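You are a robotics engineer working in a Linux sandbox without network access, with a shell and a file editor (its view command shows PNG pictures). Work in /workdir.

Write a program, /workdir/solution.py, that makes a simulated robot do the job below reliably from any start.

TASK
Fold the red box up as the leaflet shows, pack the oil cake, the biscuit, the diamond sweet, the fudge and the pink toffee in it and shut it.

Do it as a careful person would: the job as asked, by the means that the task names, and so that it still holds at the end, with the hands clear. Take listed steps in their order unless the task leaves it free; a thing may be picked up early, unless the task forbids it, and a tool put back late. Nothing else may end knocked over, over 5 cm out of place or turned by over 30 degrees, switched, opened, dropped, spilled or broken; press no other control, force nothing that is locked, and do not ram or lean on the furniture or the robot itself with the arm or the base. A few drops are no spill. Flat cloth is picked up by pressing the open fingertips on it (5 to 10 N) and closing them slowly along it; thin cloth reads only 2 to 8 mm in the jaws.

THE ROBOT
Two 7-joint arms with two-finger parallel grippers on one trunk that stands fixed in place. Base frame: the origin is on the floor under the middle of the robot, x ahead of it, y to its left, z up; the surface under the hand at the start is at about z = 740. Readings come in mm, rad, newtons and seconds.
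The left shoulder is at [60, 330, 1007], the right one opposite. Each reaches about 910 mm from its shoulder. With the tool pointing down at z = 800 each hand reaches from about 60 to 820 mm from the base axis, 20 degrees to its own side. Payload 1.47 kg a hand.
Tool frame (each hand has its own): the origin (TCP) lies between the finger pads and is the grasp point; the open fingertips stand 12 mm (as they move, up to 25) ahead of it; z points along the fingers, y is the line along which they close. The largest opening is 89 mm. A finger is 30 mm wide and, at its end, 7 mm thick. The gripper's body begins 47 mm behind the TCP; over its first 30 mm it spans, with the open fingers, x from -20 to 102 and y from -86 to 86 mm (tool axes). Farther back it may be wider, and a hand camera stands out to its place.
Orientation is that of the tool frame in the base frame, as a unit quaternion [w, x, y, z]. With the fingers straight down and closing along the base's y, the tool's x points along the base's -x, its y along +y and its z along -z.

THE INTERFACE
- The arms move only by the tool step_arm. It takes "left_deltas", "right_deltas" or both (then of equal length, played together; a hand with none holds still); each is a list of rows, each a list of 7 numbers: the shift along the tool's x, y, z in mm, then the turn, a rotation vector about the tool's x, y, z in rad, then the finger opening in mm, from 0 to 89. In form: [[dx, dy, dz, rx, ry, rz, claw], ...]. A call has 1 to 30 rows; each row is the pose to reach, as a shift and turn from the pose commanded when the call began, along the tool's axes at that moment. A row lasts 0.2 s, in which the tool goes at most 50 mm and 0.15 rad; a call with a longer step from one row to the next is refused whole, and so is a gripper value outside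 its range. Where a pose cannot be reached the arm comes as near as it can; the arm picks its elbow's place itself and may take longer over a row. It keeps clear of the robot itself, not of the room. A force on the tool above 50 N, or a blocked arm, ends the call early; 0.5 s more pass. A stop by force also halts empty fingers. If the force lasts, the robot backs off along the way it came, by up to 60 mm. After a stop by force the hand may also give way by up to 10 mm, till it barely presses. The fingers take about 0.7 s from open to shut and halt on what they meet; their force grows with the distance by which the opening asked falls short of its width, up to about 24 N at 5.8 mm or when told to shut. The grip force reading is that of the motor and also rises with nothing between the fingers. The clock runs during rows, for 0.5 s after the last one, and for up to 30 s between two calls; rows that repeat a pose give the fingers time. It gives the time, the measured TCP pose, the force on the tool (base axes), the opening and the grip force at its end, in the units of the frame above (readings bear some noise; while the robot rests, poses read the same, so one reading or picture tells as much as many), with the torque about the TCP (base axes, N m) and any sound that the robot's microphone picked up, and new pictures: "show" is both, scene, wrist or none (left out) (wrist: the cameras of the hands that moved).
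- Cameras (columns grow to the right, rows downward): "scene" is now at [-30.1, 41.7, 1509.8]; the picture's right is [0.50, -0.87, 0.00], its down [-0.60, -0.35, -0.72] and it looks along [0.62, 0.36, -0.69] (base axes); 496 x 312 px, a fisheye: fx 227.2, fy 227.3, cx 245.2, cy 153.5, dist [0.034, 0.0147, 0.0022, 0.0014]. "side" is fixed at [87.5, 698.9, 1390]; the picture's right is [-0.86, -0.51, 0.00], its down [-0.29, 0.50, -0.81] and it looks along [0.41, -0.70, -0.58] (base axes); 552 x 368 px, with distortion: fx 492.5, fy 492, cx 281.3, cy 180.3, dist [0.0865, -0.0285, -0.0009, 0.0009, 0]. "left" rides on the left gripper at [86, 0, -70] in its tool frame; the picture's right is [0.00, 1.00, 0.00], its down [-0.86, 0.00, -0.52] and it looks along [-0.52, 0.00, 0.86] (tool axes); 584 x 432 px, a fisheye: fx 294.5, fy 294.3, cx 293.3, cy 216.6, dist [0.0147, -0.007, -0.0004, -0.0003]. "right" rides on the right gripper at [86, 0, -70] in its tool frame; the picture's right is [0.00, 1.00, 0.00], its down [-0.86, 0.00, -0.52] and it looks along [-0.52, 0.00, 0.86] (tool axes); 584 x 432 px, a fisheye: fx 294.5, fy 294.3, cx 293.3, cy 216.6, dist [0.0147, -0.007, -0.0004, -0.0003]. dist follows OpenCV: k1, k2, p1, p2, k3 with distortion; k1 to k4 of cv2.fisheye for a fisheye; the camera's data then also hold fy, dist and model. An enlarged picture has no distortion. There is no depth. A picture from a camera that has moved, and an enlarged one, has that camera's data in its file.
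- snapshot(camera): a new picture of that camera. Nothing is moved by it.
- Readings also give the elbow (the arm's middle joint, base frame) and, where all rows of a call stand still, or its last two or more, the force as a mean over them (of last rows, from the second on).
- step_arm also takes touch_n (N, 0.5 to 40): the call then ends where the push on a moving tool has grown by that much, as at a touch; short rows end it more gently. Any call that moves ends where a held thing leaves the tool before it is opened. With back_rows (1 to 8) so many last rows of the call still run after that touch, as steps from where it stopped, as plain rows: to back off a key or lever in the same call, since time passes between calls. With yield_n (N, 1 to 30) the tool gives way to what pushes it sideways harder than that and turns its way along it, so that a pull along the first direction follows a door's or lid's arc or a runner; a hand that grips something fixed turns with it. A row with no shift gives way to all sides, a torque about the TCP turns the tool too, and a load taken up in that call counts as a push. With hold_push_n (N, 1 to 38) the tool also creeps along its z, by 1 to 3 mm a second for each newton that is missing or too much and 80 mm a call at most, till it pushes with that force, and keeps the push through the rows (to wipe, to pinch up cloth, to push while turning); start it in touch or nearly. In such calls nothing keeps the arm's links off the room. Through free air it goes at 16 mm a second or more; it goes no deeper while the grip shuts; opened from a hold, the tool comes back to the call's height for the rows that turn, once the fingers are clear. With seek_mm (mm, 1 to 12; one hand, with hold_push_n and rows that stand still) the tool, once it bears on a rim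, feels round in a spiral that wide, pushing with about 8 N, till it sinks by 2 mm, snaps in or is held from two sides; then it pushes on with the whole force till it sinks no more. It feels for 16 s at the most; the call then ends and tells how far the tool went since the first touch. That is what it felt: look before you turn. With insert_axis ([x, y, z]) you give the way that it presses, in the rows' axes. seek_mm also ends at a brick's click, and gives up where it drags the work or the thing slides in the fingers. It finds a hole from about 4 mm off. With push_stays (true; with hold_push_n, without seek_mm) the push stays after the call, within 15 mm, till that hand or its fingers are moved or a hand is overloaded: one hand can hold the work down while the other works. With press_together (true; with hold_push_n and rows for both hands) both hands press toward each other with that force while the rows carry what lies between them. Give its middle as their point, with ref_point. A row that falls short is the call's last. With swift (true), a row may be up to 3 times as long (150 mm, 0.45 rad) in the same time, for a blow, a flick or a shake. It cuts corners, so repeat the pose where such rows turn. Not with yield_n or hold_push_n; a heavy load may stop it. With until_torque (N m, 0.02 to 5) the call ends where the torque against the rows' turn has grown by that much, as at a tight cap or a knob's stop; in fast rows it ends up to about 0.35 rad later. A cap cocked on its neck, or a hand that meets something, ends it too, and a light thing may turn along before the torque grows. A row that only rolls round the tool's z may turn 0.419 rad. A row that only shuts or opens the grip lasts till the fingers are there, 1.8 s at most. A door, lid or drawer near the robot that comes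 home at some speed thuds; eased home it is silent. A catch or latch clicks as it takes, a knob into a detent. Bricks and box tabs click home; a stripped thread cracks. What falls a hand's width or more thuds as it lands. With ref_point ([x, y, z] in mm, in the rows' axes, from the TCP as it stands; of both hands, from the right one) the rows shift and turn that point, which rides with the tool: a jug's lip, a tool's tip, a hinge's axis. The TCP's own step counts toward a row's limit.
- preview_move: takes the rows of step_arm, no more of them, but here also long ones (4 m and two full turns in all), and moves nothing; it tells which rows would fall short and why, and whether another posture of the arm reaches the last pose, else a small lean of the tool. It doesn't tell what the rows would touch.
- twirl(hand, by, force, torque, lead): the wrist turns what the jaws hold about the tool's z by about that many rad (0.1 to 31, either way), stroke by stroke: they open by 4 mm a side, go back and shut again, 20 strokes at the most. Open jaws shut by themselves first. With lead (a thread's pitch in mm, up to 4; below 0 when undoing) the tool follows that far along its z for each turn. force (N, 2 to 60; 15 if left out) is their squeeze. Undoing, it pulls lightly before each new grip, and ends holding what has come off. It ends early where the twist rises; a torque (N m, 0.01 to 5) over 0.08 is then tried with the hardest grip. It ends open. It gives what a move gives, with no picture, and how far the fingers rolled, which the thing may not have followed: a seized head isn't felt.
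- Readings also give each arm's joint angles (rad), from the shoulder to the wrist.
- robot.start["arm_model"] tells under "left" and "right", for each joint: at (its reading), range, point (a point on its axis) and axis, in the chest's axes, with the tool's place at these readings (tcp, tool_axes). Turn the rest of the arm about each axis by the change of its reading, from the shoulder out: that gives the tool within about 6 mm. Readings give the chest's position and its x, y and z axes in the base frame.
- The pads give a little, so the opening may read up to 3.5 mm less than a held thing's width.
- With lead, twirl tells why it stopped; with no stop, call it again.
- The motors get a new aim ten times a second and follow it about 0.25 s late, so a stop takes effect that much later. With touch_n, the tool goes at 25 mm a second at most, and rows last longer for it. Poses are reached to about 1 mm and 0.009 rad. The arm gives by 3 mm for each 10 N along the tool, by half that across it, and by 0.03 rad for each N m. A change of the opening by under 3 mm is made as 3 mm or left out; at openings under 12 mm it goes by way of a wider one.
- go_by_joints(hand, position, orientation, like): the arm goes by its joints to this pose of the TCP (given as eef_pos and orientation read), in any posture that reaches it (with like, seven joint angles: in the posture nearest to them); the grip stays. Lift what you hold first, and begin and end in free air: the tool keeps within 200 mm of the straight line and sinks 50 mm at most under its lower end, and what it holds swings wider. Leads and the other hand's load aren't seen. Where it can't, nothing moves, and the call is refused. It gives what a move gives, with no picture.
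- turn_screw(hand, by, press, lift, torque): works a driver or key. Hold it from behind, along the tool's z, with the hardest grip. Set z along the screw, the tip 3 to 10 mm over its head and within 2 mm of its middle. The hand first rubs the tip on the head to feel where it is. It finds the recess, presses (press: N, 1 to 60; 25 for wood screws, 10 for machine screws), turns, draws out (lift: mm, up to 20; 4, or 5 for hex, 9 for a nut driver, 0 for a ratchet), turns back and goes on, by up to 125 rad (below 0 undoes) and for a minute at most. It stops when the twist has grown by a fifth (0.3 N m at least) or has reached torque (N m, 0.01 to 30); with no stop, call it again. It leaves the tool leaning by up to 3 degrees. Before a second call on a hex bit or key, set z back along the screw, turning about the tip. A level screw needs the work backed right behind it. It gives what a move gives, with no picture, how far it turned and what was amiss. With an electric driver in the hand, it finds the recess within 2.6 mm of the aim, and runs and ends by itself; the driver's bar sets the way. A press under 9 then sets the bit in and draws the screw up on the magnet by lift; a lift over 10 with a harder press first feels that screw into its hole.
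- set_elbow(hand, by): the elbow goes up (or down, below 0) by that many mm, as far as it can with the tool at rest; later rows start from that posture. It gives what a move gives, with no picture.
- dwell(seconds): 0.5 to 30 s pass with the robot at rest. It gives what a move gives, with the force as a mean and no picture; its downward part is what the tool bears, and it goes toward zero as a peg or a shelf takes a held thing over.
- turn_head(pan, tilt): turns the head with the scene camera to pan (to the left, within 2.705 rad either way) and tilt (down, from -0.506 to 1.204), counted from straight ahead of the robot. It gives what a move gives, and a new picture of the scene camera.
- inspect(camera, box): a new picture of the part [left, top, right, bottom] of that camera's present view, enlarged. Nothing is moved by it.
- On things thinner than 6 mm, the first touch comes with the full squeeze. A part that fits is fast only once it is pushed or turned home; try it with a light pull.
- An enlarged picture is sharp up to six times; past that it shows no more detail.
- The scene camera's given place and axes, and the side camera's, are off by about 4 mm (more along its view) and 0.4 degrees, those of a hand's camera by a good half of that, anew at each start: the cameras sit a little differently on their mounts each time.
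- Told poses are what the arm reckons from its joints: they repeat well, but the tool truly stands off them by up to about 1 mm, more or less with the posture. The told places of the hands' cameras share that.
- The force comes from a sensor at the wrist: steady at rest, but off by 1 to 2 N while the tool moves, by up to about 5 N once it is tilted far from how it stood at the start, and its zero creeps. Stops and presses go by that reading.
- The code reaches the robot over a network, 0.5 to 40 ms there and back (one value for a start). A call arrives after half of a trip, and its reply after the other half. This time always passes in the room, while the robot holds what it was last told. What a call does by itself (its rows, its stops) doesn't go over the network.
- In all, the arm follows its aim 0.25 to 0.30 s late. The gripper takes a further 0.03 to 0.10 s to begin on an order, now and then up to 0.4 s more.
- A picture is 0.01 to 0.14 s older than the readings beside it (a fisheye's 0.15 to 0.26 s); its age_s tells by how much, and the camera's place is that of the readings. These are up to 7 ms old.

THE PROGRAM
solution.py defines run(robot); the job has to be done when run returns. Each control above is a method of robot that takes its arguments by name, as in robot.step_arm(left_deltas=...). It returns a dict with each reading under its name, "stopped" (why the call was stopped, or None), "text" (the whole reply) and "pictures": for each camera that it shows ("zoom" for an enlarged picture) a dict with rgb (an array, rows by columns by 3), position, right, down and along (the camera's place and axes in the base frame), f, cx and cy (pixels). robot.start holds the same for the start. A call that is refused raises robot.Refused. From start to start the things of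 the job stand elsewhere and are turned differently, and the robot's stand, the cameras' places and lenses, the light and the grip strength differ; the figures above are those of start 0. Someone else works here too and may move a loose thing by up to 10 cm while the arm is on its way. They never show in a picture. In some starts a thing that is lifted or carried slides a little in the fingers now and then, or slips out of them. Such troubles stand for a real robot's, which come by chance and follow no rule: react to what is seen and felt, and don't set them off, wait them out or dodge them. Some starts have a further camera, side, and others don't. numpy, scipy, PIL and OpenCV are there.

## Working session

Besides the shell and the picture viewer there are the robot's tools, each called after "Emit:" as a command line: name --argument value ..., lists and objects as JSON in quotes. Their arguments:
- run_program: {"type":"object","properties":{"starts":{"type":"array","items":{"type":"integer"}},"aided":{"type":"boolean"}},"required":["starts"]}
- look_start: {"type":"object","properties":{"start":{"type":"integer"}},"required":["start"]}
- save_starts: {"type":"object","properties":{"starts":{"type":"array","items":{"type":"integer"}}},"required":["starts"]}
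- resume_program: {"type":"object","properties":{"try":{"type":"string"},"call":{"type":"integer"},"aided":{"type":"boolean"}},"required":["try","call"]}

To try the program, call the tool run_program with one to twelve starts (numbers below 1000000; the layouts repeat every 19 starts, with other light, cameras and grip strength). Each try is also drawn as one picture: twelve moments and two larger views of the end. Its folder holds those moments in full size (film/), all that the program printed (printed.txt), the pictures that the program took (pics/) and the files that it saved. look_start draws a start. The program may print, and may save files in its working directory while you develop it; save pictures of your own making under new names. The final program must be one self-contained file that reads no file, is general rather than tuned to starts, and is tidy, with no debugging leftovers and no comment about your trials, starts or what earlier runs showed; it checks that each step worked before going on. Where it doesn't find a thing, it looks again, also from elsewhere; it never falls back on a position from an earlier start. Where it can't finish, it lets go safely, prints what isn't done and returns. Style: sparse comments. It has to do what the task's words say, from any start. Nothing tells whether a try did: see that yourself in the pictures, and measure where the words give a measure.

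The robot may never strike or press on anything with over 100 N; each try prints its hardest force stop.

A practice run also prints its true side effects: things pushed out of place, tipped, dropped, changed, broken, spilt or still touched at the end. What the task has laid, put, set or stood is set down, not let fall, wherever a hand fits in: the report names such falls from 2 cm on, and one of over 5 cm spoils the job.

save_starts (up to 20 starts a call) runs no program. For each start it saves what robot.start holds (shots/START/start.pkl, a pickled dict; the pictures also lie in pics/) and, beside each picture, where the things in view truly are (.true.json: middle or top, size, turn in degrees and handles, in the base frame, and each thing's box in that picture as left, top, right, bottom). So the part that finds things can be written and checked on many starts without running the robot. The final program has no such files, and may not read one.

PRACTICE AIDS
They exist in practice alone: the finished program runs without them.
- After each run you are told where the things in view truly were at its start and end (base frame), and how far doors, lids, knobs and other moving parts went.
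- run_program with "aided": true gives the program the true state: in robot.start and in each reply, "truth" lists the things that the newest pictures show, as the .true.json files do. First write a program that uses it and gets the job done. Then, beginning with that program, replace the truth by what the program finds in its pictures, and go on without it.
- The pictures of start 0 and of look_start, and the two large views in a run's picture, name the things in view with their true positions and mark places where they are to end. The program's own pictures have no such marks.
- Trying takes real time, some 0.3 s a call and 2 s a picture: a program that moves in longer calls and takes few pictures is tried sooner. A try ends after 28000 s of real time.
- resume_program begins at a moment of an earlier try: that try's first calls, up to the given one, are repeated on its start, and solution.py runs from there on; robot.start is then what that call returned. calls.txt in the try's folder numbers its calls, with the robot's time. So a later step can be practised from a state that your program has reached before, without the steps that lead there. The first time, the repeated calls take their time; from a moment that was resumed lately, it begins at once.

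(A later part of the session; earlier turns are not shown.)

View /workdir/runs/073_start304/film.png

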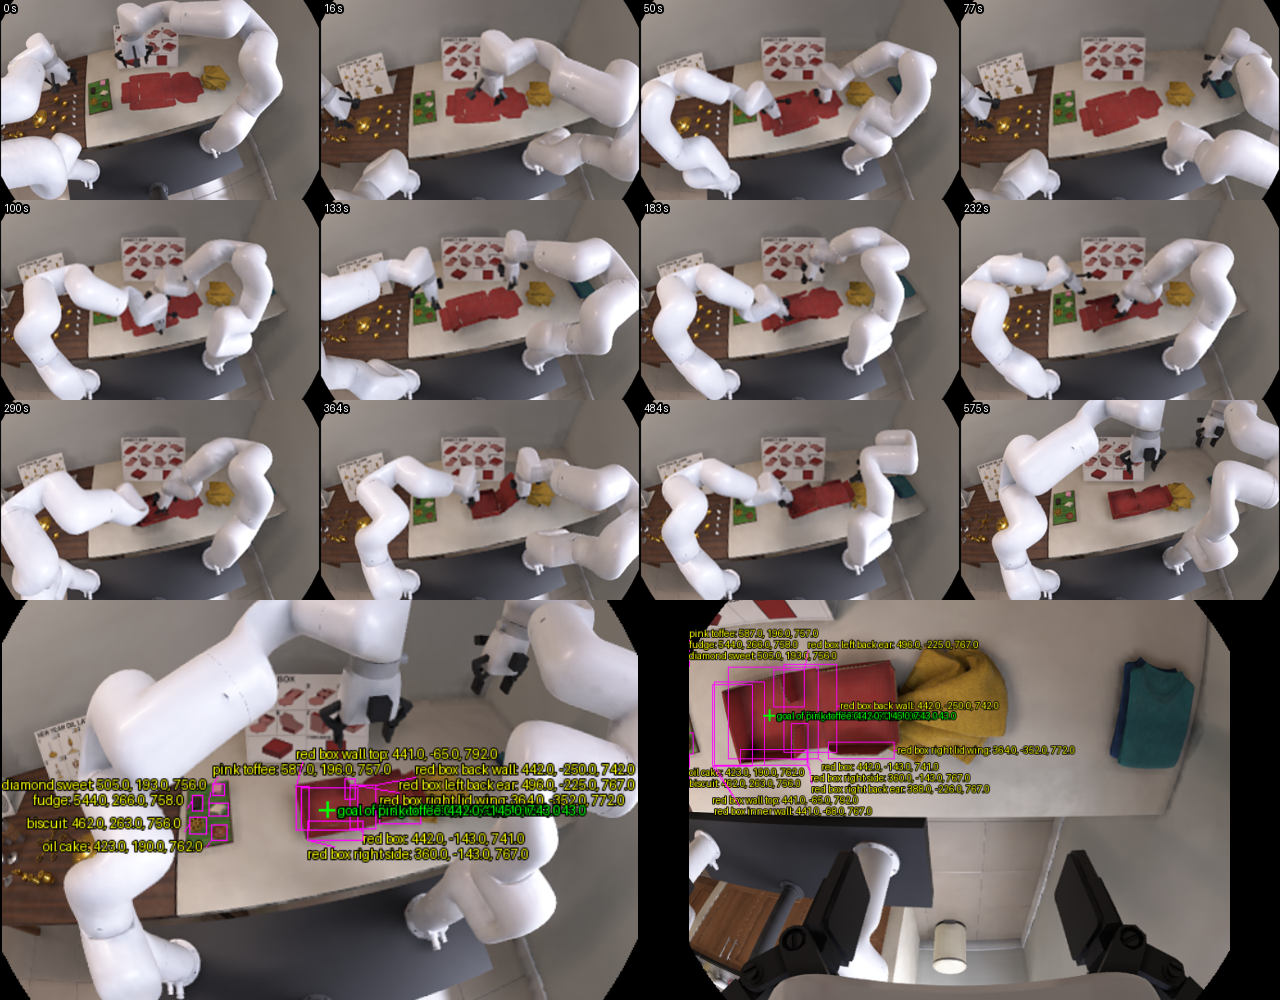

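```bash
cd /workdir; wc -l src/*.py; cmp solution.py good_v1.py && echo same; ls dev; cat mk.sh; cat L
```

```text
  179 src/1_model.py
  225 src/2_vision.py
   89 src/3_plan.py
  221 src/4_poses.py
  121 src/5_arms.py
  554 src/6_job.py
   14 src/7_run.py
 1403 total
same
dbg.py
e1.py
e10.py
e11.py
e12.py
e13.py
e14.py
e15.py
e16.py
e17.py
e18.py
e19.py
e2.py
e20.py
e21.py
e22.py
e23.py
e3.py
e4.py
e5.py
e6.py
e7.py
e8.py
e8b.py
e9.py
edge1.py
edge2.py
inj_side.py
job.py
lay.py
lib.py
mock.py
mover.py
moves.py
off.py
pic.py
r1.py
r2.py
spy.py
st.py
state.py
sub.py
sw.py
sw1.py
sw2.py
sw3.py
sw4.py
sw5.py
sw6.py
sw7.py
t1.py
t2.py
t3.py
tone.py
tone2.py
tone3.py
tone4.py
tone5.py
tone6.py
tone7.py
#!/bin/bash
cat src/[1-7]*.py "$@" > solution.py; python3 -m py_compile solution.py
#!/bin/bash
# ./L run pattern : print matching log lines
d=runs/$1; [ -d $d ] && f=$d/log.txt || f=$(ls runs/$1*/log.txt)
cat $f | grep -E "${2:-.}" | cut -c1-${W:-200}
```

```bash
cd /workdir; cat src/5_arms.py
```

```text
# ---------------------------------------------------------------- the robot

class Arms:
    """Plays paths of poses in the base frame, and keeps track of what each hand was last told."""

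    def __init__(self, robot):
        self.robot, self.reply = robot, robot.start
        self.aim = {hand: (*self.pose(hand), 89) for hand in SHOULDERS}
        self.strained = set()
        self.mounts = {camera: np.zeros(6) for camera in ('scene', 'left', 'right')}

    def pose(self, hand):
        w, x, y, z = self.reply[hand + '_orientation']
        return vec(*self.reply[hand + '_eef_pos']), Rotation.from_quat([x, y, z, w]).as_matrix()

    def sync(self, hand):
        self.aim[hand] = (self.pose(hand)[0], *self.aim[hand][1:])

    def fingertip(self, hand, x=0):
        position, rot = self.pose(hand)
        return position + rot @ vec(x, 0, reach(self.aim[hand][2]))

    def force(self, hand):
        return vec(*self.reply.get(hand + '_mean force', self.reply[hand + '_force']))

    def width(self, hand):
        return self.reply[hand + '_gripper_width']

    def is_twisted(self, hand):
        joints = np.degrees(self.reply[hand + '_joint angles'])
        return abs(joints[0]) > 140 or abs(joints[2]) > (45 if joints[1] < 0 else 140) or abs(joints[4]) > 80

    def picture(self, camera):
        return remounted(self.robot.snapshot(camera=camera)['pictures'][camera], self.mounts[camera])

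    def rows(self, paths, stride):
        rows, last = [], self.aim
        for i in range(max(map(len, paths.values()))):
            goal = {hand: path[min(i, len(path) - 1)] for hand, path in paths.items()}
            count = 1 + int(max(max(np.linalg.norm(pose[0] - last[hand][0]) / stride,
                                    Rotation.from_matrix(last[hand][1].T @ pose[1]).magnitude() / 0.14)
                                for hand, pose in goal.items()))
            rows += [{hand: between(last[hand], goal[hand], (k + 1) / count) for hand in goal} for k in range(count)]
            last = goal
        return rows

    def delta(self, hand, pose):
        position, rot, _ = self.aim[hand]
        return np.r_[rot.T @ (pose[0] - position), Rotation.from_matrix(rot.T @ pose[1]).as_rotvec(), pose[2]].tolist()

    def settle(self, hand):
        """A hand that stopped under load stood off its aim; that shows again once the load is gone."""
        if hand in self.strained and np.linalg.norm(self.force(hand)) < 2.5:
            self.reply = self.robot.step_arm(**{hand + '_deltas': [self.delta(hand, self.aim[hand])] * 2})
            self.aim[hand] = (*self.pose(hand), self.aim[hand][2])
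            self.strained.remove(hand)

    def play(self, paths, stride=45, **options):
        """Runs through the paths; tells whether a touch that was asked for ended them."""
        for hand in paths:
            self.settle(hand)
        rows, restarts = self.rows(paths, stride), 0
        while rows:
            size = -(-len(rows) // -(-len(rows) // 30))
            deltas = {hand + '_deltas': [self.delta(hand, row[hand]) for row in rows[:size]] for hand in paths}
            self.reply = self.robot.step_arm(**deltas, **options)
            stop = self.reply['stopped'] or ''
            short = re.search(r'out of reach.*?row (\d+).*?short by ([\d.]+) mm', self.reply['text'])
            if not stop and not short:
                self.aim.update(rows[size - 1])
                rows = rows[size:]
                continue
            number = re.search(r'in row (\d+)', stop) or short
            rows = rows[int(number.group(1)) - 1 if number else size - 1:]
            for hand in paths:
                self.aim[hand] = (*self.pose(hand), rows[0][hand][2])
                if np.linalg.norm(self.force(hand)) > 4:
                    self.strained.add(hand)
            if 'as much as was asked' in stop:
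                return True
            restarts += 1
            if stop and 'left the tool' not in stop or short and float(short.group(2)) > 20 or restarts > 10:
                raise Stopped(f"a move was stopped ({stop or 'out of reach'})")
            rows = self.rows({hand: [row[hand] for row in rows[bool(short):]] for hand in paths}, stride)
        return False

    def touch(self, hand, pose, force, stride=3):
        """Feels its way toward the pose; tells whether it met something."""
        start = self.aim[hand]
        if not self.play({hand: [pose]}, stride, touch_n=force):
            return False
        way = pose[0] - start[0]
        self.aim[hand] = between(start, pose, (self.pose(hand)[0] - start[0]) @ way / (way @ way))
        return True

    def fly(self, pose):
        """Moves the left hand, rolling it the way round that its wrist allows."""
        if self.is_twisted('left'):
            clear = (vec(520, 120, TABLE + 260), *self.aim['left'][1:])
            with suppress(Stopped):
                self.play({'left': [clear]})
            self.swing('left', clear)
        start = self.aim['left']
        azimuth = np.mean([wrap(bearing(rot[:, 0]), 345) for rot in (start[1], pose[1])])
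        middle = np.r_[(start[0] + pose[0])[:2] / 2, max(start[0][2], pose[0][2])]
        self.play({'left': [(middle, rz(azimuth) @ FACING, pose[2]), pose, pose, pose]})

    def swing(self, hand, pose, splay=0):
        """Goes through free air by the joints, to a posture with the elbow up (or splayed) and the roll untangled."""
        position, rot, _ = pose
        sign = 1 if hand == 'right' else -1
        heading = bearing(position - WRIST * rot[:, 2] - SHOULDERS[hand])
        like = np.radians([sign * heading - splay, 20, splay, 110, 0, 75, sign * wrap(heading - bearing(rot[:, 0]))])
        x, y, z, w = Rotation.from_matrix(rot).as_quat().tolist()
        self.reply = self.robot.go_by_joints(hand=hand, position=position.tolist(), orientation=[w, x, y, z], like=like.tolist())
        if self.reply['stopped']:
            self.aim[hand] = (*self.pose(hand), self.aim[hand][2])
            raise Stopped(f"a move was stopped ({self.reply['stopped']})")
        self.aim[hand] = (position, rot, self.aim[hand][2])
```

```bash
cd /workdir; cat src/6_job.py
```

```text
# ---------------------------------------------------------------- the job

class Job(Arms):
    def __init__(self, robot):
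        super().__init__(robot)
        self.place, self.folds, self.ground = vec(480, -150, 180), {}, None
        self.board, self.sweets, self.in_box = None, {}, {}

    def world(self, pose):
        return placed(pose[0], self.place), rz(self.place[2]) @ pose[1], pose[2]

    def do(self, **paths):
        self.play({hand: [self.world(pose) for pose in path] for hand, path in paths.items()})

    def slide(self, route, poses):
        """Moves the box over the table by hands that keep these poses on it."""
        paths = {hand: [] for hand in poses}
        for self.place in [*route, route[-1]]:
            for hand, pose in poses.items():
                paths[hand].append(self.world(pose))
        self.play(paths, 12)

    def feel(self, hand, pose, force):
        return self.touch(hand, self.world(pose), force)

    def tip(self, hand, x=0):
        return unplaced(self.fingertip(hand, x), self.place)

    def attempt(self, what, step, *args):
        for _ in range(5):
            try:
                if step(*args):
                    return
            except Stopped:
                self.let_go()
                self.look()
        raise Unfinished(f'could not {what}')

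    def let_go(self):
        """Sets down a sweet that is held, opens both hands a little and takes them up and away."""
        for hand in ('right', 'left'):
            with suppress(Stopped, self.robot.Refused):
                self.aim[hand] = (*self.pose(hand), self.aim[hand][2])
                self.strained.add(hand)
                if hand == 'left' and self.has_sweet():
                    self.touch(hand, raised(self.aim[hand], -100), 1.5)
                free = (*self.aim[hand][:2], min(self.width(hand) + 10, 89))
                self.play({hand: [free] * 3 + [withdrawn(free, 50), raised(withdrawn(free, 50), 70)]}, 20)

    # ------------------------------------------------------------ looking

    def stand_aside(self):
        self.swing('left', (vec(300, 480, 1050), rz(90) @ DOWN, 89))
        self.swing('right', (vec(280, -520, 1050), FACING, 89))

    def find_card(self):
        self.stand_aside()
        for pan, tilt in ((-0.2, 0.95), (-0.7, 0.9), (0.4, 0.9)):
            self.reply = self.robot.turn_head(pan=pan, tilt=tilt)
            pic = self.picture('scene')
            place = match_card(pic, self.folds, self.place)
            if place is not None:
                self.place = place
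                self.ground = self.ground or Ground(pic, place)
                return
        raise Unfinished('the red box was not found')

    def calibrate(self, hand):
        """Finds how a hand's camera sits on its mount, from four views of the flat blank."""
        sign, pics = 1 if hand == 'right' else -1, []
        middle = placed(vec(0, 90 * sign, 270), self.place)
        self.stand_aside()
        for x, y, azimuth in ((-130, 60, 120), (50, 60, 120), (50, -30, 10), (-20, -130, -100)):
            way = middle + vec(x, sign * y, 0) - SHOULDERS[hand]
            position = SHOULDERS[hand] + way * min(1, 600 / np.linalg.norm(way))
            position[0] = min(position[0], 540)
            pose = position, rz(sign * azimuth - 180) @ DOWN, 89
            self.play({hand: [pose] * 3})
            pics.append(self.picture(hand))
        self.stand_aside()
        place, _, mount, share = fit_card(pics, self.place, self.folds, calibrate=True)
        if share > 0.6:
            self.ground.corner += np.clip(place[:2] - self.place[:2], -10, 10)
            self.place, self.mounts[hand] = place, mount
        else:
            self.find_card()
        return share > 0.6

    def park(self):
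        paths = {}
        for hand, y in (('left', -170), ('right', 200)):
            position, rot, opening = self.aim[hand]
            position, rot = unplaced(position, self.place), rz(-self.place[2]) @ rot
            position[2] = max(position[2], 110)
            azimuth = bearing(rot[:, 0]) if hand == 'left' else 90
            paths[hand] = [(position, rot, opening)] + [(vec(0, y, 200), rz(azimuth - 90) @ ACROSS, 89)] * 3
        self.do(**paths)

    def turn_left(self, azimuth):
        """Turns the parked left hand, so that its camera stands at this azimuth of the box frame."""
        pose = self.world((vec(0, -170, 200), rz(azimuth - 90) @ ACROSS, 89))
        if abs(wrap(bearing(pose[1][:, 0]) - bearing(self.aim['left'][1][:, 0]))) > 30 or self.is_twisted('left'):
            self.swing('left', pose)

    def overview(self):
        if not self.folds.get('back'):
            self.park()
            return self.picture('right')
        if not np.allclose(self.aim['right'][0], self.world(AWAY)[0], atol=30):
            here = unplaced(self.aim['right'][0], self.place)
            self.do(right=[(vec(here[0], max(here[1], 330), 300), AWAY[1], 89), AWAY])
        return self.view(placed(vec(66, 40, 0), self.place), self.place[2] + 180, 260)

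    def look(self, options=None, loose=(), cameras=()):
        """Finds the box anew, with the folds named in options at one of the angles given there."""
        for _ in range(2):
            pics = [self.overview(), *map(self.picture, cameras)]
            place, folds = self.place, self.folds
            for _ in range(2):
                place, folds, _, share = fit_card(pics, place, guess_folds(pics, place, folds, options or {}), loose)
            if share > 0.5:
                self.place, self.folds = place, folds
                return
            self.find_card()
        raise Unfinished('the red box does not look as it should')

    # ------------------------------------------------------------ the tray

    def arrange(self):
        """Strokes the blank along with both hands' fingertips, to where both hands can work on it."""
        press = {'left': tip_at(vec(0, -100, 0), rx(12) @ ACROSS, 0, x=-15), 'right': tip_at(vec(0, 190, 0), ACROSS, 0)}
        spots, goal = np.array([pose[0] for pose in press.values()]), self.ground.best(FOLDING)
        for _ in range(14):
            now, best = self.ground.cost(FOLDING, np.array([self.place, goal]))
            if now < best + 20:
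                return
            start, route = self.place, self.ground.route(self.place, goal)
            travel = [np.linalg.norm(placed(spots, place) - placed(spots, start), axis=1).max() for place in route]
            route = route[:max(2, np.searchsorted(np.maximum.accumulate(travel), 100))]
            self.do(**{hand: [raised(pose, z) for z in (40, 15, 7, 4, 2, 0)] for hand, pose in press.items()})
            self.slide(start + (route - start) * OVERSTROKE, press)
            self.do(**{hand: [raised(pose, z) for z in (5, 30)] for hand, pose in press.items()})
            self.place = start + (route[-1] - start) * 0.9
            self.look()
        raise Unfinished('could not slide the blank into reach')

    @contextmanager
    def holding(self, hand, pose, pushes=(9, 17, 24, 28)):
        """Presses the box's floor down, in stages that each take out the sideways load."""
        if not self.feel(hand, raised(pose, -8), 2):
            raise Stopped("the box's floor was not felt")
        strain = self.pose(hand)[1][:, 2] * pushes[-1] * 0.8
        for push in pushes:
            sideways = self.force(hand) * (1, 1, 0)
            strain += sideways
            self.sync(hand)
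            position, rot, opening = self.aim[hand]
            self.play({hand: [(position + sideways * t, rot, opening) for t in (0.5, 1, 1, 1, 1)]},
                      hold_push_n=push, push_stays=True)
        try:
            yield
        finally:
            self.sync(hand)
            here = self.aim[hand]
            self.aim[hand] = (here[0] + strain, *here[1:])
            self.play({hand: [(here[0] + strain / 2, *here[1:])] + [raised(here, z) for z in (0, 8, 20, 20)]})
            self.sync(hand)

    def bite(self, hand, azimuth, edge, force):
        """Slides a pad along the table into a flap's edge till it grips; gives the pad's x and z, or None."""
        def pad(x, z):
            return at_wall(azimuth, [finger(x, z, 6, 40, 1)])[0]

        idle, outward = self.force(hand), rz(self.place[2] + azimuth)[:, 0]
        self.feel(hand, pad(edge + 8, -5), 1.5)
        x, z = edge - 4.5, self.tip(hand)[2] - 3.6
        if z > 5:
            return None
        self.do(**{hand: [pad(edge + d, z) for d in (6, 3, -0.5, -4.5, -4.5, -4.5)]})
        for _ in range(3):
            missing = force - (self.force(hand) - idle) @ outward
            if abs(missing) < 1:
                break
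            x -= np.clip(missing / 1.4, -3, 5)
            self.do(**{hand: [pad(x, z)] * 3})
        return (x, z) if (self.force(hand) - idle) @ outward > force / 2 else None

    def lift_side(self, hand, azimuth):
        """Opens a side by the friction of a pad on its edge, far enough for a finger to get under it."""
        def pad(x, z):
            return at_wall(azimuth, [finger(81.5 + x, z, 6, 40, 1)])[0]

        def felt():
            return rz(-azimuth) @ self.tip(hand) + vec(20.8 - 81.5, 0, -2)

        def arc(angles):
            self.do(**{hand: [pad(radius * c, z + 1.5 * min(1, s * 10) + (radius + 3) * s)
                              for c, s in zip(*cos_sin([*angles, angles[-1]]))]})

        grip = self.bite(hand, azimuth, 131.5, 12.5)
        if not grip:
            return False
        error = np.clip(felt()[0] - 49, -4, 4)
        self.place[:2] += rz(self.place[2] + azimuth)[:2, 0] * error
        radius, z = grip[0] - error - 81.5, grip[1]
        arc(np.linspace(4, 32, 8))
        arc(np.linspace(32, 84 - bearing(felt()[::2]), 7)[1:])
        self.do(**{hand: [pad(30, 38.5), pad(38, 39), pad(57, 36)]})
        return True

    def fold_side(self, side):
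        """A side that was tried before may stand too far open for a bite, and is then creased without one."""
        worker, helper, azimuth = ('left', 'right', 0) if side > 0 else ('right', 'left', 180)
        name, ears = ('side', side), [('ear', side, end) for end in (1, -1)]
        hold, start = holder(side, -20 * side, 0, 0), at_wall(azimuth, [finger(139.5, 5, 6, 40, 1)])[0]
        crease, tried = at_wall(azimuth, crease_path()), name in self.folds
        self.folds.setdefault(name, 0)
        self.turn_left(90 * side)
        self.swing('right', self.aim['right'], splay=70 * (side > 0))
        self.do(**{helper: [raised(hold, 60), raised(hold, 4)],
                   worker: [raised(start, 90)] + [raised(start, 50 * tried)] * 2})
        with self.holding(helper, hold):
            opened = self.lift_side(worker, azimuth)
            if not opened:
                self.do(**{worker: [raised(start, 60)] + [raised(crease[0], 45)] * 3})
            if opened or tried:
                self.do(**{worker: crease})
                self.folds.update({name: 88, **dict.fromkeys(ears, -17)})
            self.do(**{worker: [raised(start, 90)]})
        self.look({name: range(0, 101, 10)}, [name])
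        if self.folds[name] < 80:
            self.folds.update(dict.fromkeys(ears, 0))
        return self.folds[name] >= 80

    def fold_ear(self, side, end):
        worker, helper = ('right', 'left')[::end]
        name, hold = ('ear', side, end), holder(-end, -20 * side, -30 * end, 60)
        approach, sweep, release = ear_path(side, end)
        self.turn_left(-90 * end)
        self.do(**{helper: [raised(hold, 70), raised(hold, 4)], worker: approach})
        with self.holding(helper, hold, (9, 17, 24)):
            self.do(**{worker: sweep})
            pinched = self.width(worker) < 30
            self.do(**{worker: release})
        self.folds[name], before = 82, self.place
        self.look({name: range(-60, 41, 10)}, [('side', 1), ('side', -1)], ['left'] * (end < 0))
        return pinched and self.folds[name] > 60 and (np.abs(self.place - before) < (6, 6, 3)).all()

    def lift_front(self):
        hold, start = holder(1, 0, 35, 50), at_wall(-90, [finger(194, 5, 6, 40, 1)])[0]
        self.turn_left(180)
        self.do(right=[raised(hold, 70), raised(hold, 4)], left=[raised(start, 90), start, start])
        with self.holding('right', hold):
            grip = self.bite('left', -90, 186, 10)
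            for path in scoop_path(*grip) if grip else ():
                self.do(left=at_wall(-90, path))
            if not grip:
                self.do(left=[raised(start, 90)])
        self.folds.update(front=21 * bool(grip), top=5, inner=5)
        self.look({'front': range(0, 41, 10)}, ['front'])
        return self.folds['front'] > 10

    def roll_front(self):
        hold, path = holder(1, 0, 35, 50), at_wall(-90, roll_path())
        self.turn_left(180)
        self.do(right=[raised(hold, 70), raised(hold, 4)], left=[raised(path[0], 80), path[0]])
        with self.holding('right', hold):
            self.do(left=path)
            home = any(self.pinch_home(out) for out in (4, 6, 8))
            self.do(left=[wall(8, 12)] * 2 + [wall(z, 70, out=-22) for z in (8, 8, 8, 90)])
            home = home and self.lock_tabs()
        if home:
            self.folds.update(dict.fromkeys(['front', 'top', 'inner', ('side', 1), ('side', -1)], 90))
        self.look(None if home else dict.fromkeys(('front', 'top', 'inner'), range(0, 91, 10)))
        return home

    def pinch_home(self, out):
        """Lifts the inner wall a little as the jaws close on it, for its tabs scrape over the floor."""
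        self.do(left=[wall(9, 0, out=2)] * 2 + [wall(11, 0, out=out)] * 3 + [wall(8, 0, out=1)] * 2)
        return 7 < self.width('left') < 13

    def lock_tabs(self):
        """Presses the front wall's top down, which snaps the inner wall's tabs into their slots."""
        self.do(left=[wall(90, 0), wall(70, 0), wall(62, 0)])
        if not self.feel('left', wall(45, 0), 3):
            self.do(left=[wall(80, 0)])
            return False
        self.do(left=[wall(z, 0) for z in (50, 46, 42, 38) for _ in range(4)])
        height = self.tip('left')[2]
        self.do(left=[wall(60, 0), wall(80, 0)])
        return 49 < height < 54.5

    def fold_tray(self):
        self.find_card()
        self.attempt('see the blank clearly', self.calibrate, 'right')
        self.look()
        self.arrange()
        self.attempt('see the blank clearly', self.calibrate, 'left')
        self.look()
        for side in (1, -1):
            self.attempt('fold a side up', self.fold_side, side)
        for end in (1, -1):
            for side in (-1, 1):
                self.attempt('fold an ear in', self.fold_ear, side, end)
        self.attempt('lift the front flap', self.lift_front)
        self.attempt('roll the front wall over', self.roll_front)

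    # ------------------------------------------------------------ the lid

    def grip_wall(self, z, opening):
        self.fly(self.world(wall(80, opening)))
        self.do(left=[wall(z, opening), wall(z, 0), wall(z, 0)])
        return 7 < self.width('left') < 13

    def drag_tray(self, z):
        self.slide(np.linspace(self.place, self.ground.best(PACKING), 6), {'left': wall(z, 0)})

    def release_wall(self, z):
        self.do(left=[wall(z, 30)] * 3 + [wall(90, 30)])

    def fetch_tray(self):
        """Brings a tray that has been moved back within reach, by a grip above the sweets."""
        if (np.abs(self.place - self.ground.best(PACKING)) > (25, 25, 6)).any():
            if self.grip_wall(34, 30):
                self.drag_tray(34)
            self.release_wall(34)
            self.look(loose=['back'])

    def tip_tray(self, tilts, **others):
        self.do(left=[wall(12, 0, tilt) for tilt in tilts], **others)

    def take_flap(self, name):
        """Grips a wing or the tuck flap and raises the lid by it; a lid that lies low is tipped up first."""
        back, angle = self.folds.get('back', 0), self.folds.get(name, 0)
        tilt = (30 - back) * (back < 27)
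        opening, back = (60, back) if tilt else (89, max(back + 5, 35))
        start = flap(name, angle, opening, floor=tilt, back=back)
        self.do(right=[raised(withdrawn(start, 100), 60)])
        if tilt:
            self.tip_tray(np.linspace(0, tilt, 8))
        self.do(right=[withdrawn(start, 80), start] + [flap(name, angle, 0, floor=tilt, back=back)] * 2)
        held = 1.5 < self.width('right') < 6
        if not held:
            self.do(right=[start, start, withdrawn(start, 80)])
        if tilt:
            steps = np.linspace(0, 1, 7)
            follow = [flap(name, angle, 0, floor=tilt * (1 - t), back=back + (50 - back) * t) for t in steps]
            self.tip_tray(tilt * (1 - steps), **{'right': follow} if held else {})
        return held

    def fold_wing(self, side):
        name = ('wing', side)
        if not self.take_flap(name):
            return False
        back, angle = 50 if side > 0 else 45, self.folds.get(name, 0)
        if self.folds.get('back', 0) < 27:
            self.do(right=[flap(name, angle, 0, back=a) for a in [*range(50, 90, 7), *[90] * 12, *range(85, 50, -7)]])
            self.folds['back'] = 32
        self.do(right=[flap(name, a, 4, back=back) for a in [angle] * 3 + [*np.linspace(angle, 90, 12)]])
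        self.do(right=[flap(name, a, 0, back=back) for a in [90, 90, *np.linspace(90, 132, 8), *[132] * 8]])
        held = self.width('right') > 1.5
        free = flap(name, 75, 40, back=back)
        self.do(right=[flap(name, a, 4, back=back) for a in np.linspace(132, 75, 7)] + [free, free, withdrawn(free, 90)])
        self.folds[name] = 72 * held
        return held

    def fold_tuck(self):
        if not self.take_flap('tuck'):
            return False
        angles = [*np.linspace(self.folds.get('tuck', 0), 105, 11), *[105] * 25]
        self.do(right=[flap('tuck', a, 0, back=np.interp(a, (0, 60, 105), (35, 25, 5))) for a in angles])
        held = self.width('right') > 1.5
        free = flap('tuck', 62, 50, back=15)
        self.do(right=[flap('tuck', *a[:2], back=a[2]) for a in np.linspace((100, 0, 6), (62, 0, 15), 6)]
                + [free, free, withdrawn(free, 70)])
        self.folds.update(tuck=60 * held, back=13)
        return held

    def crease_wings(self):
        """The wings only slip in past the side walls if they lean a little inward."""
        self.do(right=[(vec(0, 260, 200), ACROSS, 0)] + wing_path(1) + wing_path(-1) + [(vec(0, 330, 200), DOWN, 0)])
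        self.folds.update({('wing', 1): 92, ('wing', -1): 92})

    def raise_lid(self):
        """Tips the tray to get under the lid, and creases the back wall so that the lid stays up."""
        start = pusher(30, floor=25, back=8)
        self.do(right=[raised(withdrawn(start, 70), 40)])
        self.tip_tray(np.linspace(0, 25, 7), right=[withdrawn(start, 70)])
        self.do(right=[start, pusher(15, floor=25, back=13), pusher(floor=25, back=13)])
        tilts = np.linspace(25, 0, 6)
        self.tip_tray(tilts, right=[pusher(floor=tilt, back=45 - 1.28 * tilt) for tilt in tilts])
        self.do(right=[pusher(back=back, lid=lid) for back, lid in [*np.linspace((45, 0), (90, 15), 10), *[(90, 15)] * 15]])
        self.do(right=[pusher(gap, back=back, lid=lid) for gap, back, lid in np.linspace((0, 90, 15), (15, 40, 5), 7)])
        self.do(right=[withdrawn(pusher(35, back=40), 70)])
        self.folds['back'] = 40

    def fold_lid(self):
        flaps = [('wing', 1), ('wing', -1), 'tuck']
        if self.grip_wall(12, 40):
            self.drag_tray(12)
            self.do(right=[(vec(60, 300, 280), flap(('wing', 1), 0, 60, back=80)[1], 60)])
            if all(self.folds.get(('wing', side), 0) > 60 or self.fold_wing(side) for side in (1, -1)) and self.fold_tuck():
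                self.crease_wings()
                self.raise_lid()
        self.release_wall(12)
        self.look({'back': range(0, 71, 10), **dict.fromkeys(flaps, (0, 20, 40))}, ['back'])
        return all(self.folds.get(name, 0) > least for name, least in zip(flaps, (80, 80, 50)))

    # ------------------------------------------------------------ the sweets

    def has_sweet(self):
        return self.width('left') > 14 and self.reply['left_grasp_force'] > 1.2

    def is_over_box(self, place):
        return beyond(unplaced(np.r_[place[:2], 0], self.place)[:2], WALLS) < 0

    def sees_box(self):
        """Tells whether the left camera finds the box where it was."""
        place, _, _, share = fit_card([self.picture('left')], self.place, self.folds)
        return share > 0.25 and (np.abs(place - self.place) < (10, 10, 6)).all()

    def view(self, point, azimuth, z=190):
        self.fly(vantage(point, azimuth, z))
        return self.picture('left')

    def find_sweets(self):
        for point in (vec(560, 150), vec(450, 300), vec(700, 100), vec(450, 0)):
            self.board = find_board(self.view(point, 200, 280), point)
            if self.board is not None:
                self.sweets = dict.fromkeys(SWEETS, self.board)
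                return
        raise Unfinished('the board with the sweets was not found')

    def seek(self, pic, name, near):
        """Tells whether the picture shows the sweet about there, and notes its place."""
        place = locate_sweet(pic, name, near, 3 if self.is_over_box(near) else BOARD_TOP, self.board)
        taken = [self.sweets[other][:2] for other in self.in_box if other != name]
        if place is None or any(np.linalg.norm(place[:2] - point) < 20 for point in taken):
            return False
        self.sweets[name] = place
        self.in_box[name] = unplaced(lifted(footprint(name, place), 0), self.place)[:, :2]
        return True

    def spot(self, name):
        """Looks for a sweet where it was last, from other sides, and then all along the way to the box."""
        last = self.sweets[name]
        views = [(last, 0), (last, -70), (last, 70)] + [(point, 0) for point in np.linspace(self.place, self.board, 4)]
        while views:
            point, turn = views.pop(0)
            near_box = np.linalg.norm(point[:2] - self.place[:2]) < 130
            pic = self.view(point, (self.place[2] + 200 if near_box else 270) + turn)
            if not self.seek(pic, name, point):
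                continue
            for other, place in self.sweets.items():
                if other != name and np.linalg.norm(place[:2] - point[:2]) < 130:
                    self.seek(pic, other, place)
            if np.linalg.norm(self.sweets[name][:2] - point[:2]) < 45 or len(views) < 2:
                return
            views[0] = (self.sweets[name], turn)
        raise Unfinished(f'the {name} was not found')

    def squeeze(self, sweet):
        """Closes the jaws by steps till they hold the sweet lightly."""
        position, rot, _ = self.aim['left']
        for opening in sweet.grips:
            self.play({'left': [(position, rot, opening + gap) for gap in (5, 5, 0, 0)]})
            if self.reply['left_grasp_force'] > 2.8:
                break
        return self.has_sweet()

    def pick(self, sweet, place, lean, opening):
        self.fly(grasp(place, lean, CARRY, opening))
        self.play({'left': [grasp(place, lean, 45, opening)]})
        self.touch('left', grasp(place, lean, -3, opening), 2, 2.5)
        z, held = self.fingertip('left')[2] - TABLE + 2.5, False
        if z < 18:
            around = (*grasp(place, lean, z, sweet.grips[0])[:2], opening)
            self.play({'left': [around] * 2})
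            held = self.squeeze(sweet)
            if not held:
                self.play({'left': [around] * 3})
        self.play({'left': [grasp(place, lean, height, self.aim['left'][2]) for height in (z + 3, z + 12, CARRY)]}, 25)
        return held

    def put(self, name, place, lean):
        """Sets the sweet down by touch; keeps it if the box has gone, or if it would stand higher than its walls."""
        sweet, opening = SWEETS[name], self.aim['left'][2]
        self.fly(grasp(place, lean, CARRY, opening))
        if self.is_over_box(place) and not self.sees_box():
            return False
        if self.has_sweet():
            self.sweets[name] = place
        self.touch('left', grasp(place, lean, 0, opening), 1.5, 2)
        if self.fingertip('left')[2] - TABLE + sweet.height < 48:
            opening = np.ptp(sweet.outline[:, 1]) + 7
            self.play({'left': [(*raised(self.aim['left'], 0.7)[:2], opening)] * 4})
        self.play({'left': [grasp(place, lean, CARRY, opening)]}, 15)
        return not self.has_sweet()

    def is_packed(self, name):
        self.spot(name)
        return beyond(self.in_box[name], INSIDE).max() < 3

    def pack(self, name):
        self.fetch_tray()
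        if self.is_packed(name):
            return True
        sweet, others = SWEETS[name], [other for other in SWEETS if other != name]
        place, lean, opening = best_grasp(sweet, self.sweets[name], [footprint(n, self.sweets[n]) for n in others], self.place)
        if not self.pick(sweet, place, lean, opening):
            return False
        slot = free_slot(sweet, [self.in_box[other] for other in others if other in self.in_box])
        slot = np.r_[placed(np.r_[slot[:2], 0], self.place)[:2], slot[2] + self.place[2]]
        if not self.put(name, slot, lean) and not self.put(name, place, lean):
            raise Stopped(f'there was no room for the {name}')
        self.look(loose=['back'])
        return self.is_packed(name)

    # ------------------------------------------------------------ shutting

    def push(self, **paths):
        """Tells whether the hands got through their paths without meeting resistance."""
        return not self.play({hand: [*map(self.world, path)] for hand, path in paths.items()}, 5, touch_n=10)

    def swing_lid(self, start, end):
        return self.push(right=[pusher(back=back, lid=lid) for back, lid in np.linspace(start, end, 8)])

    def tuck_in(self):
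        """Leads the tuck flap down behind the front wall, against which it then springs and holds the lid."""
        self.do(right=[clasp(62, 262 - 52 * t, 89 * t, 70) for t in np.linspace(0, 1, 10)] + [clasp(62)] * 2)
        around = [guide(-80, 68), guide(-112, 80), guide(-125, 112, 35), guide(-105, 138, 40)]
        self.do(left=around + [tucker(62, tuck) for tuck in np.linspace(30, 122, 12)])
        lids = np.linspace(62, 81, 12)
        if not self.push(left=map(tucker, lids), right=map(clasp, lids)):
            return False
        self.do(left=[guide(-80, 65), guide(-100, 77)])
        return self.push(right=map(clasp, np.linspace(81, 92, 6)))

    def shut(self):
        back, lid = self.folds['back'], self.folds.get('lid', 0)
        start, upright = pusher(35, back=back, lid=lid), (90, max(lid, 35))
        if lid < 30:
            self.fetch_tray()
        self.fly(self.world(guide(-110, 130)))
        self.do(left=[guide(-76, 80), guide(-76, 63)], right=[raised(withdrawn(start, 70), 40), withdrawn(start, 70), start])
        if self.feel('left', guide(-76, 45), 2):
            self.do(left=[raised(guide(-76, self.tip('left', -15)[2]), -4)] * 2, right=[pusher(back=back, lid=lid)])
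            if self.swing_lid((back, lid), upright) and self.swing_lid(upright, (90, 62)) and self.tuck_in():
                self.robot.dwell(seconds=8)
                self.folds.update(back=90, lid=90)
        self.play({'right': [withdrawn(self.aim['right'], distance) for distance in (10, 40, 160)]}, 15)
        self.do(left=[guide(-100, 77), guide(-152, 157)])
        self.look({'back': range(30, 91, 10), 'lid': range(0, 91, 10)}, ['back', 'lid'])
        return self.folds['back'] + self.folds['lid'] > 168
```

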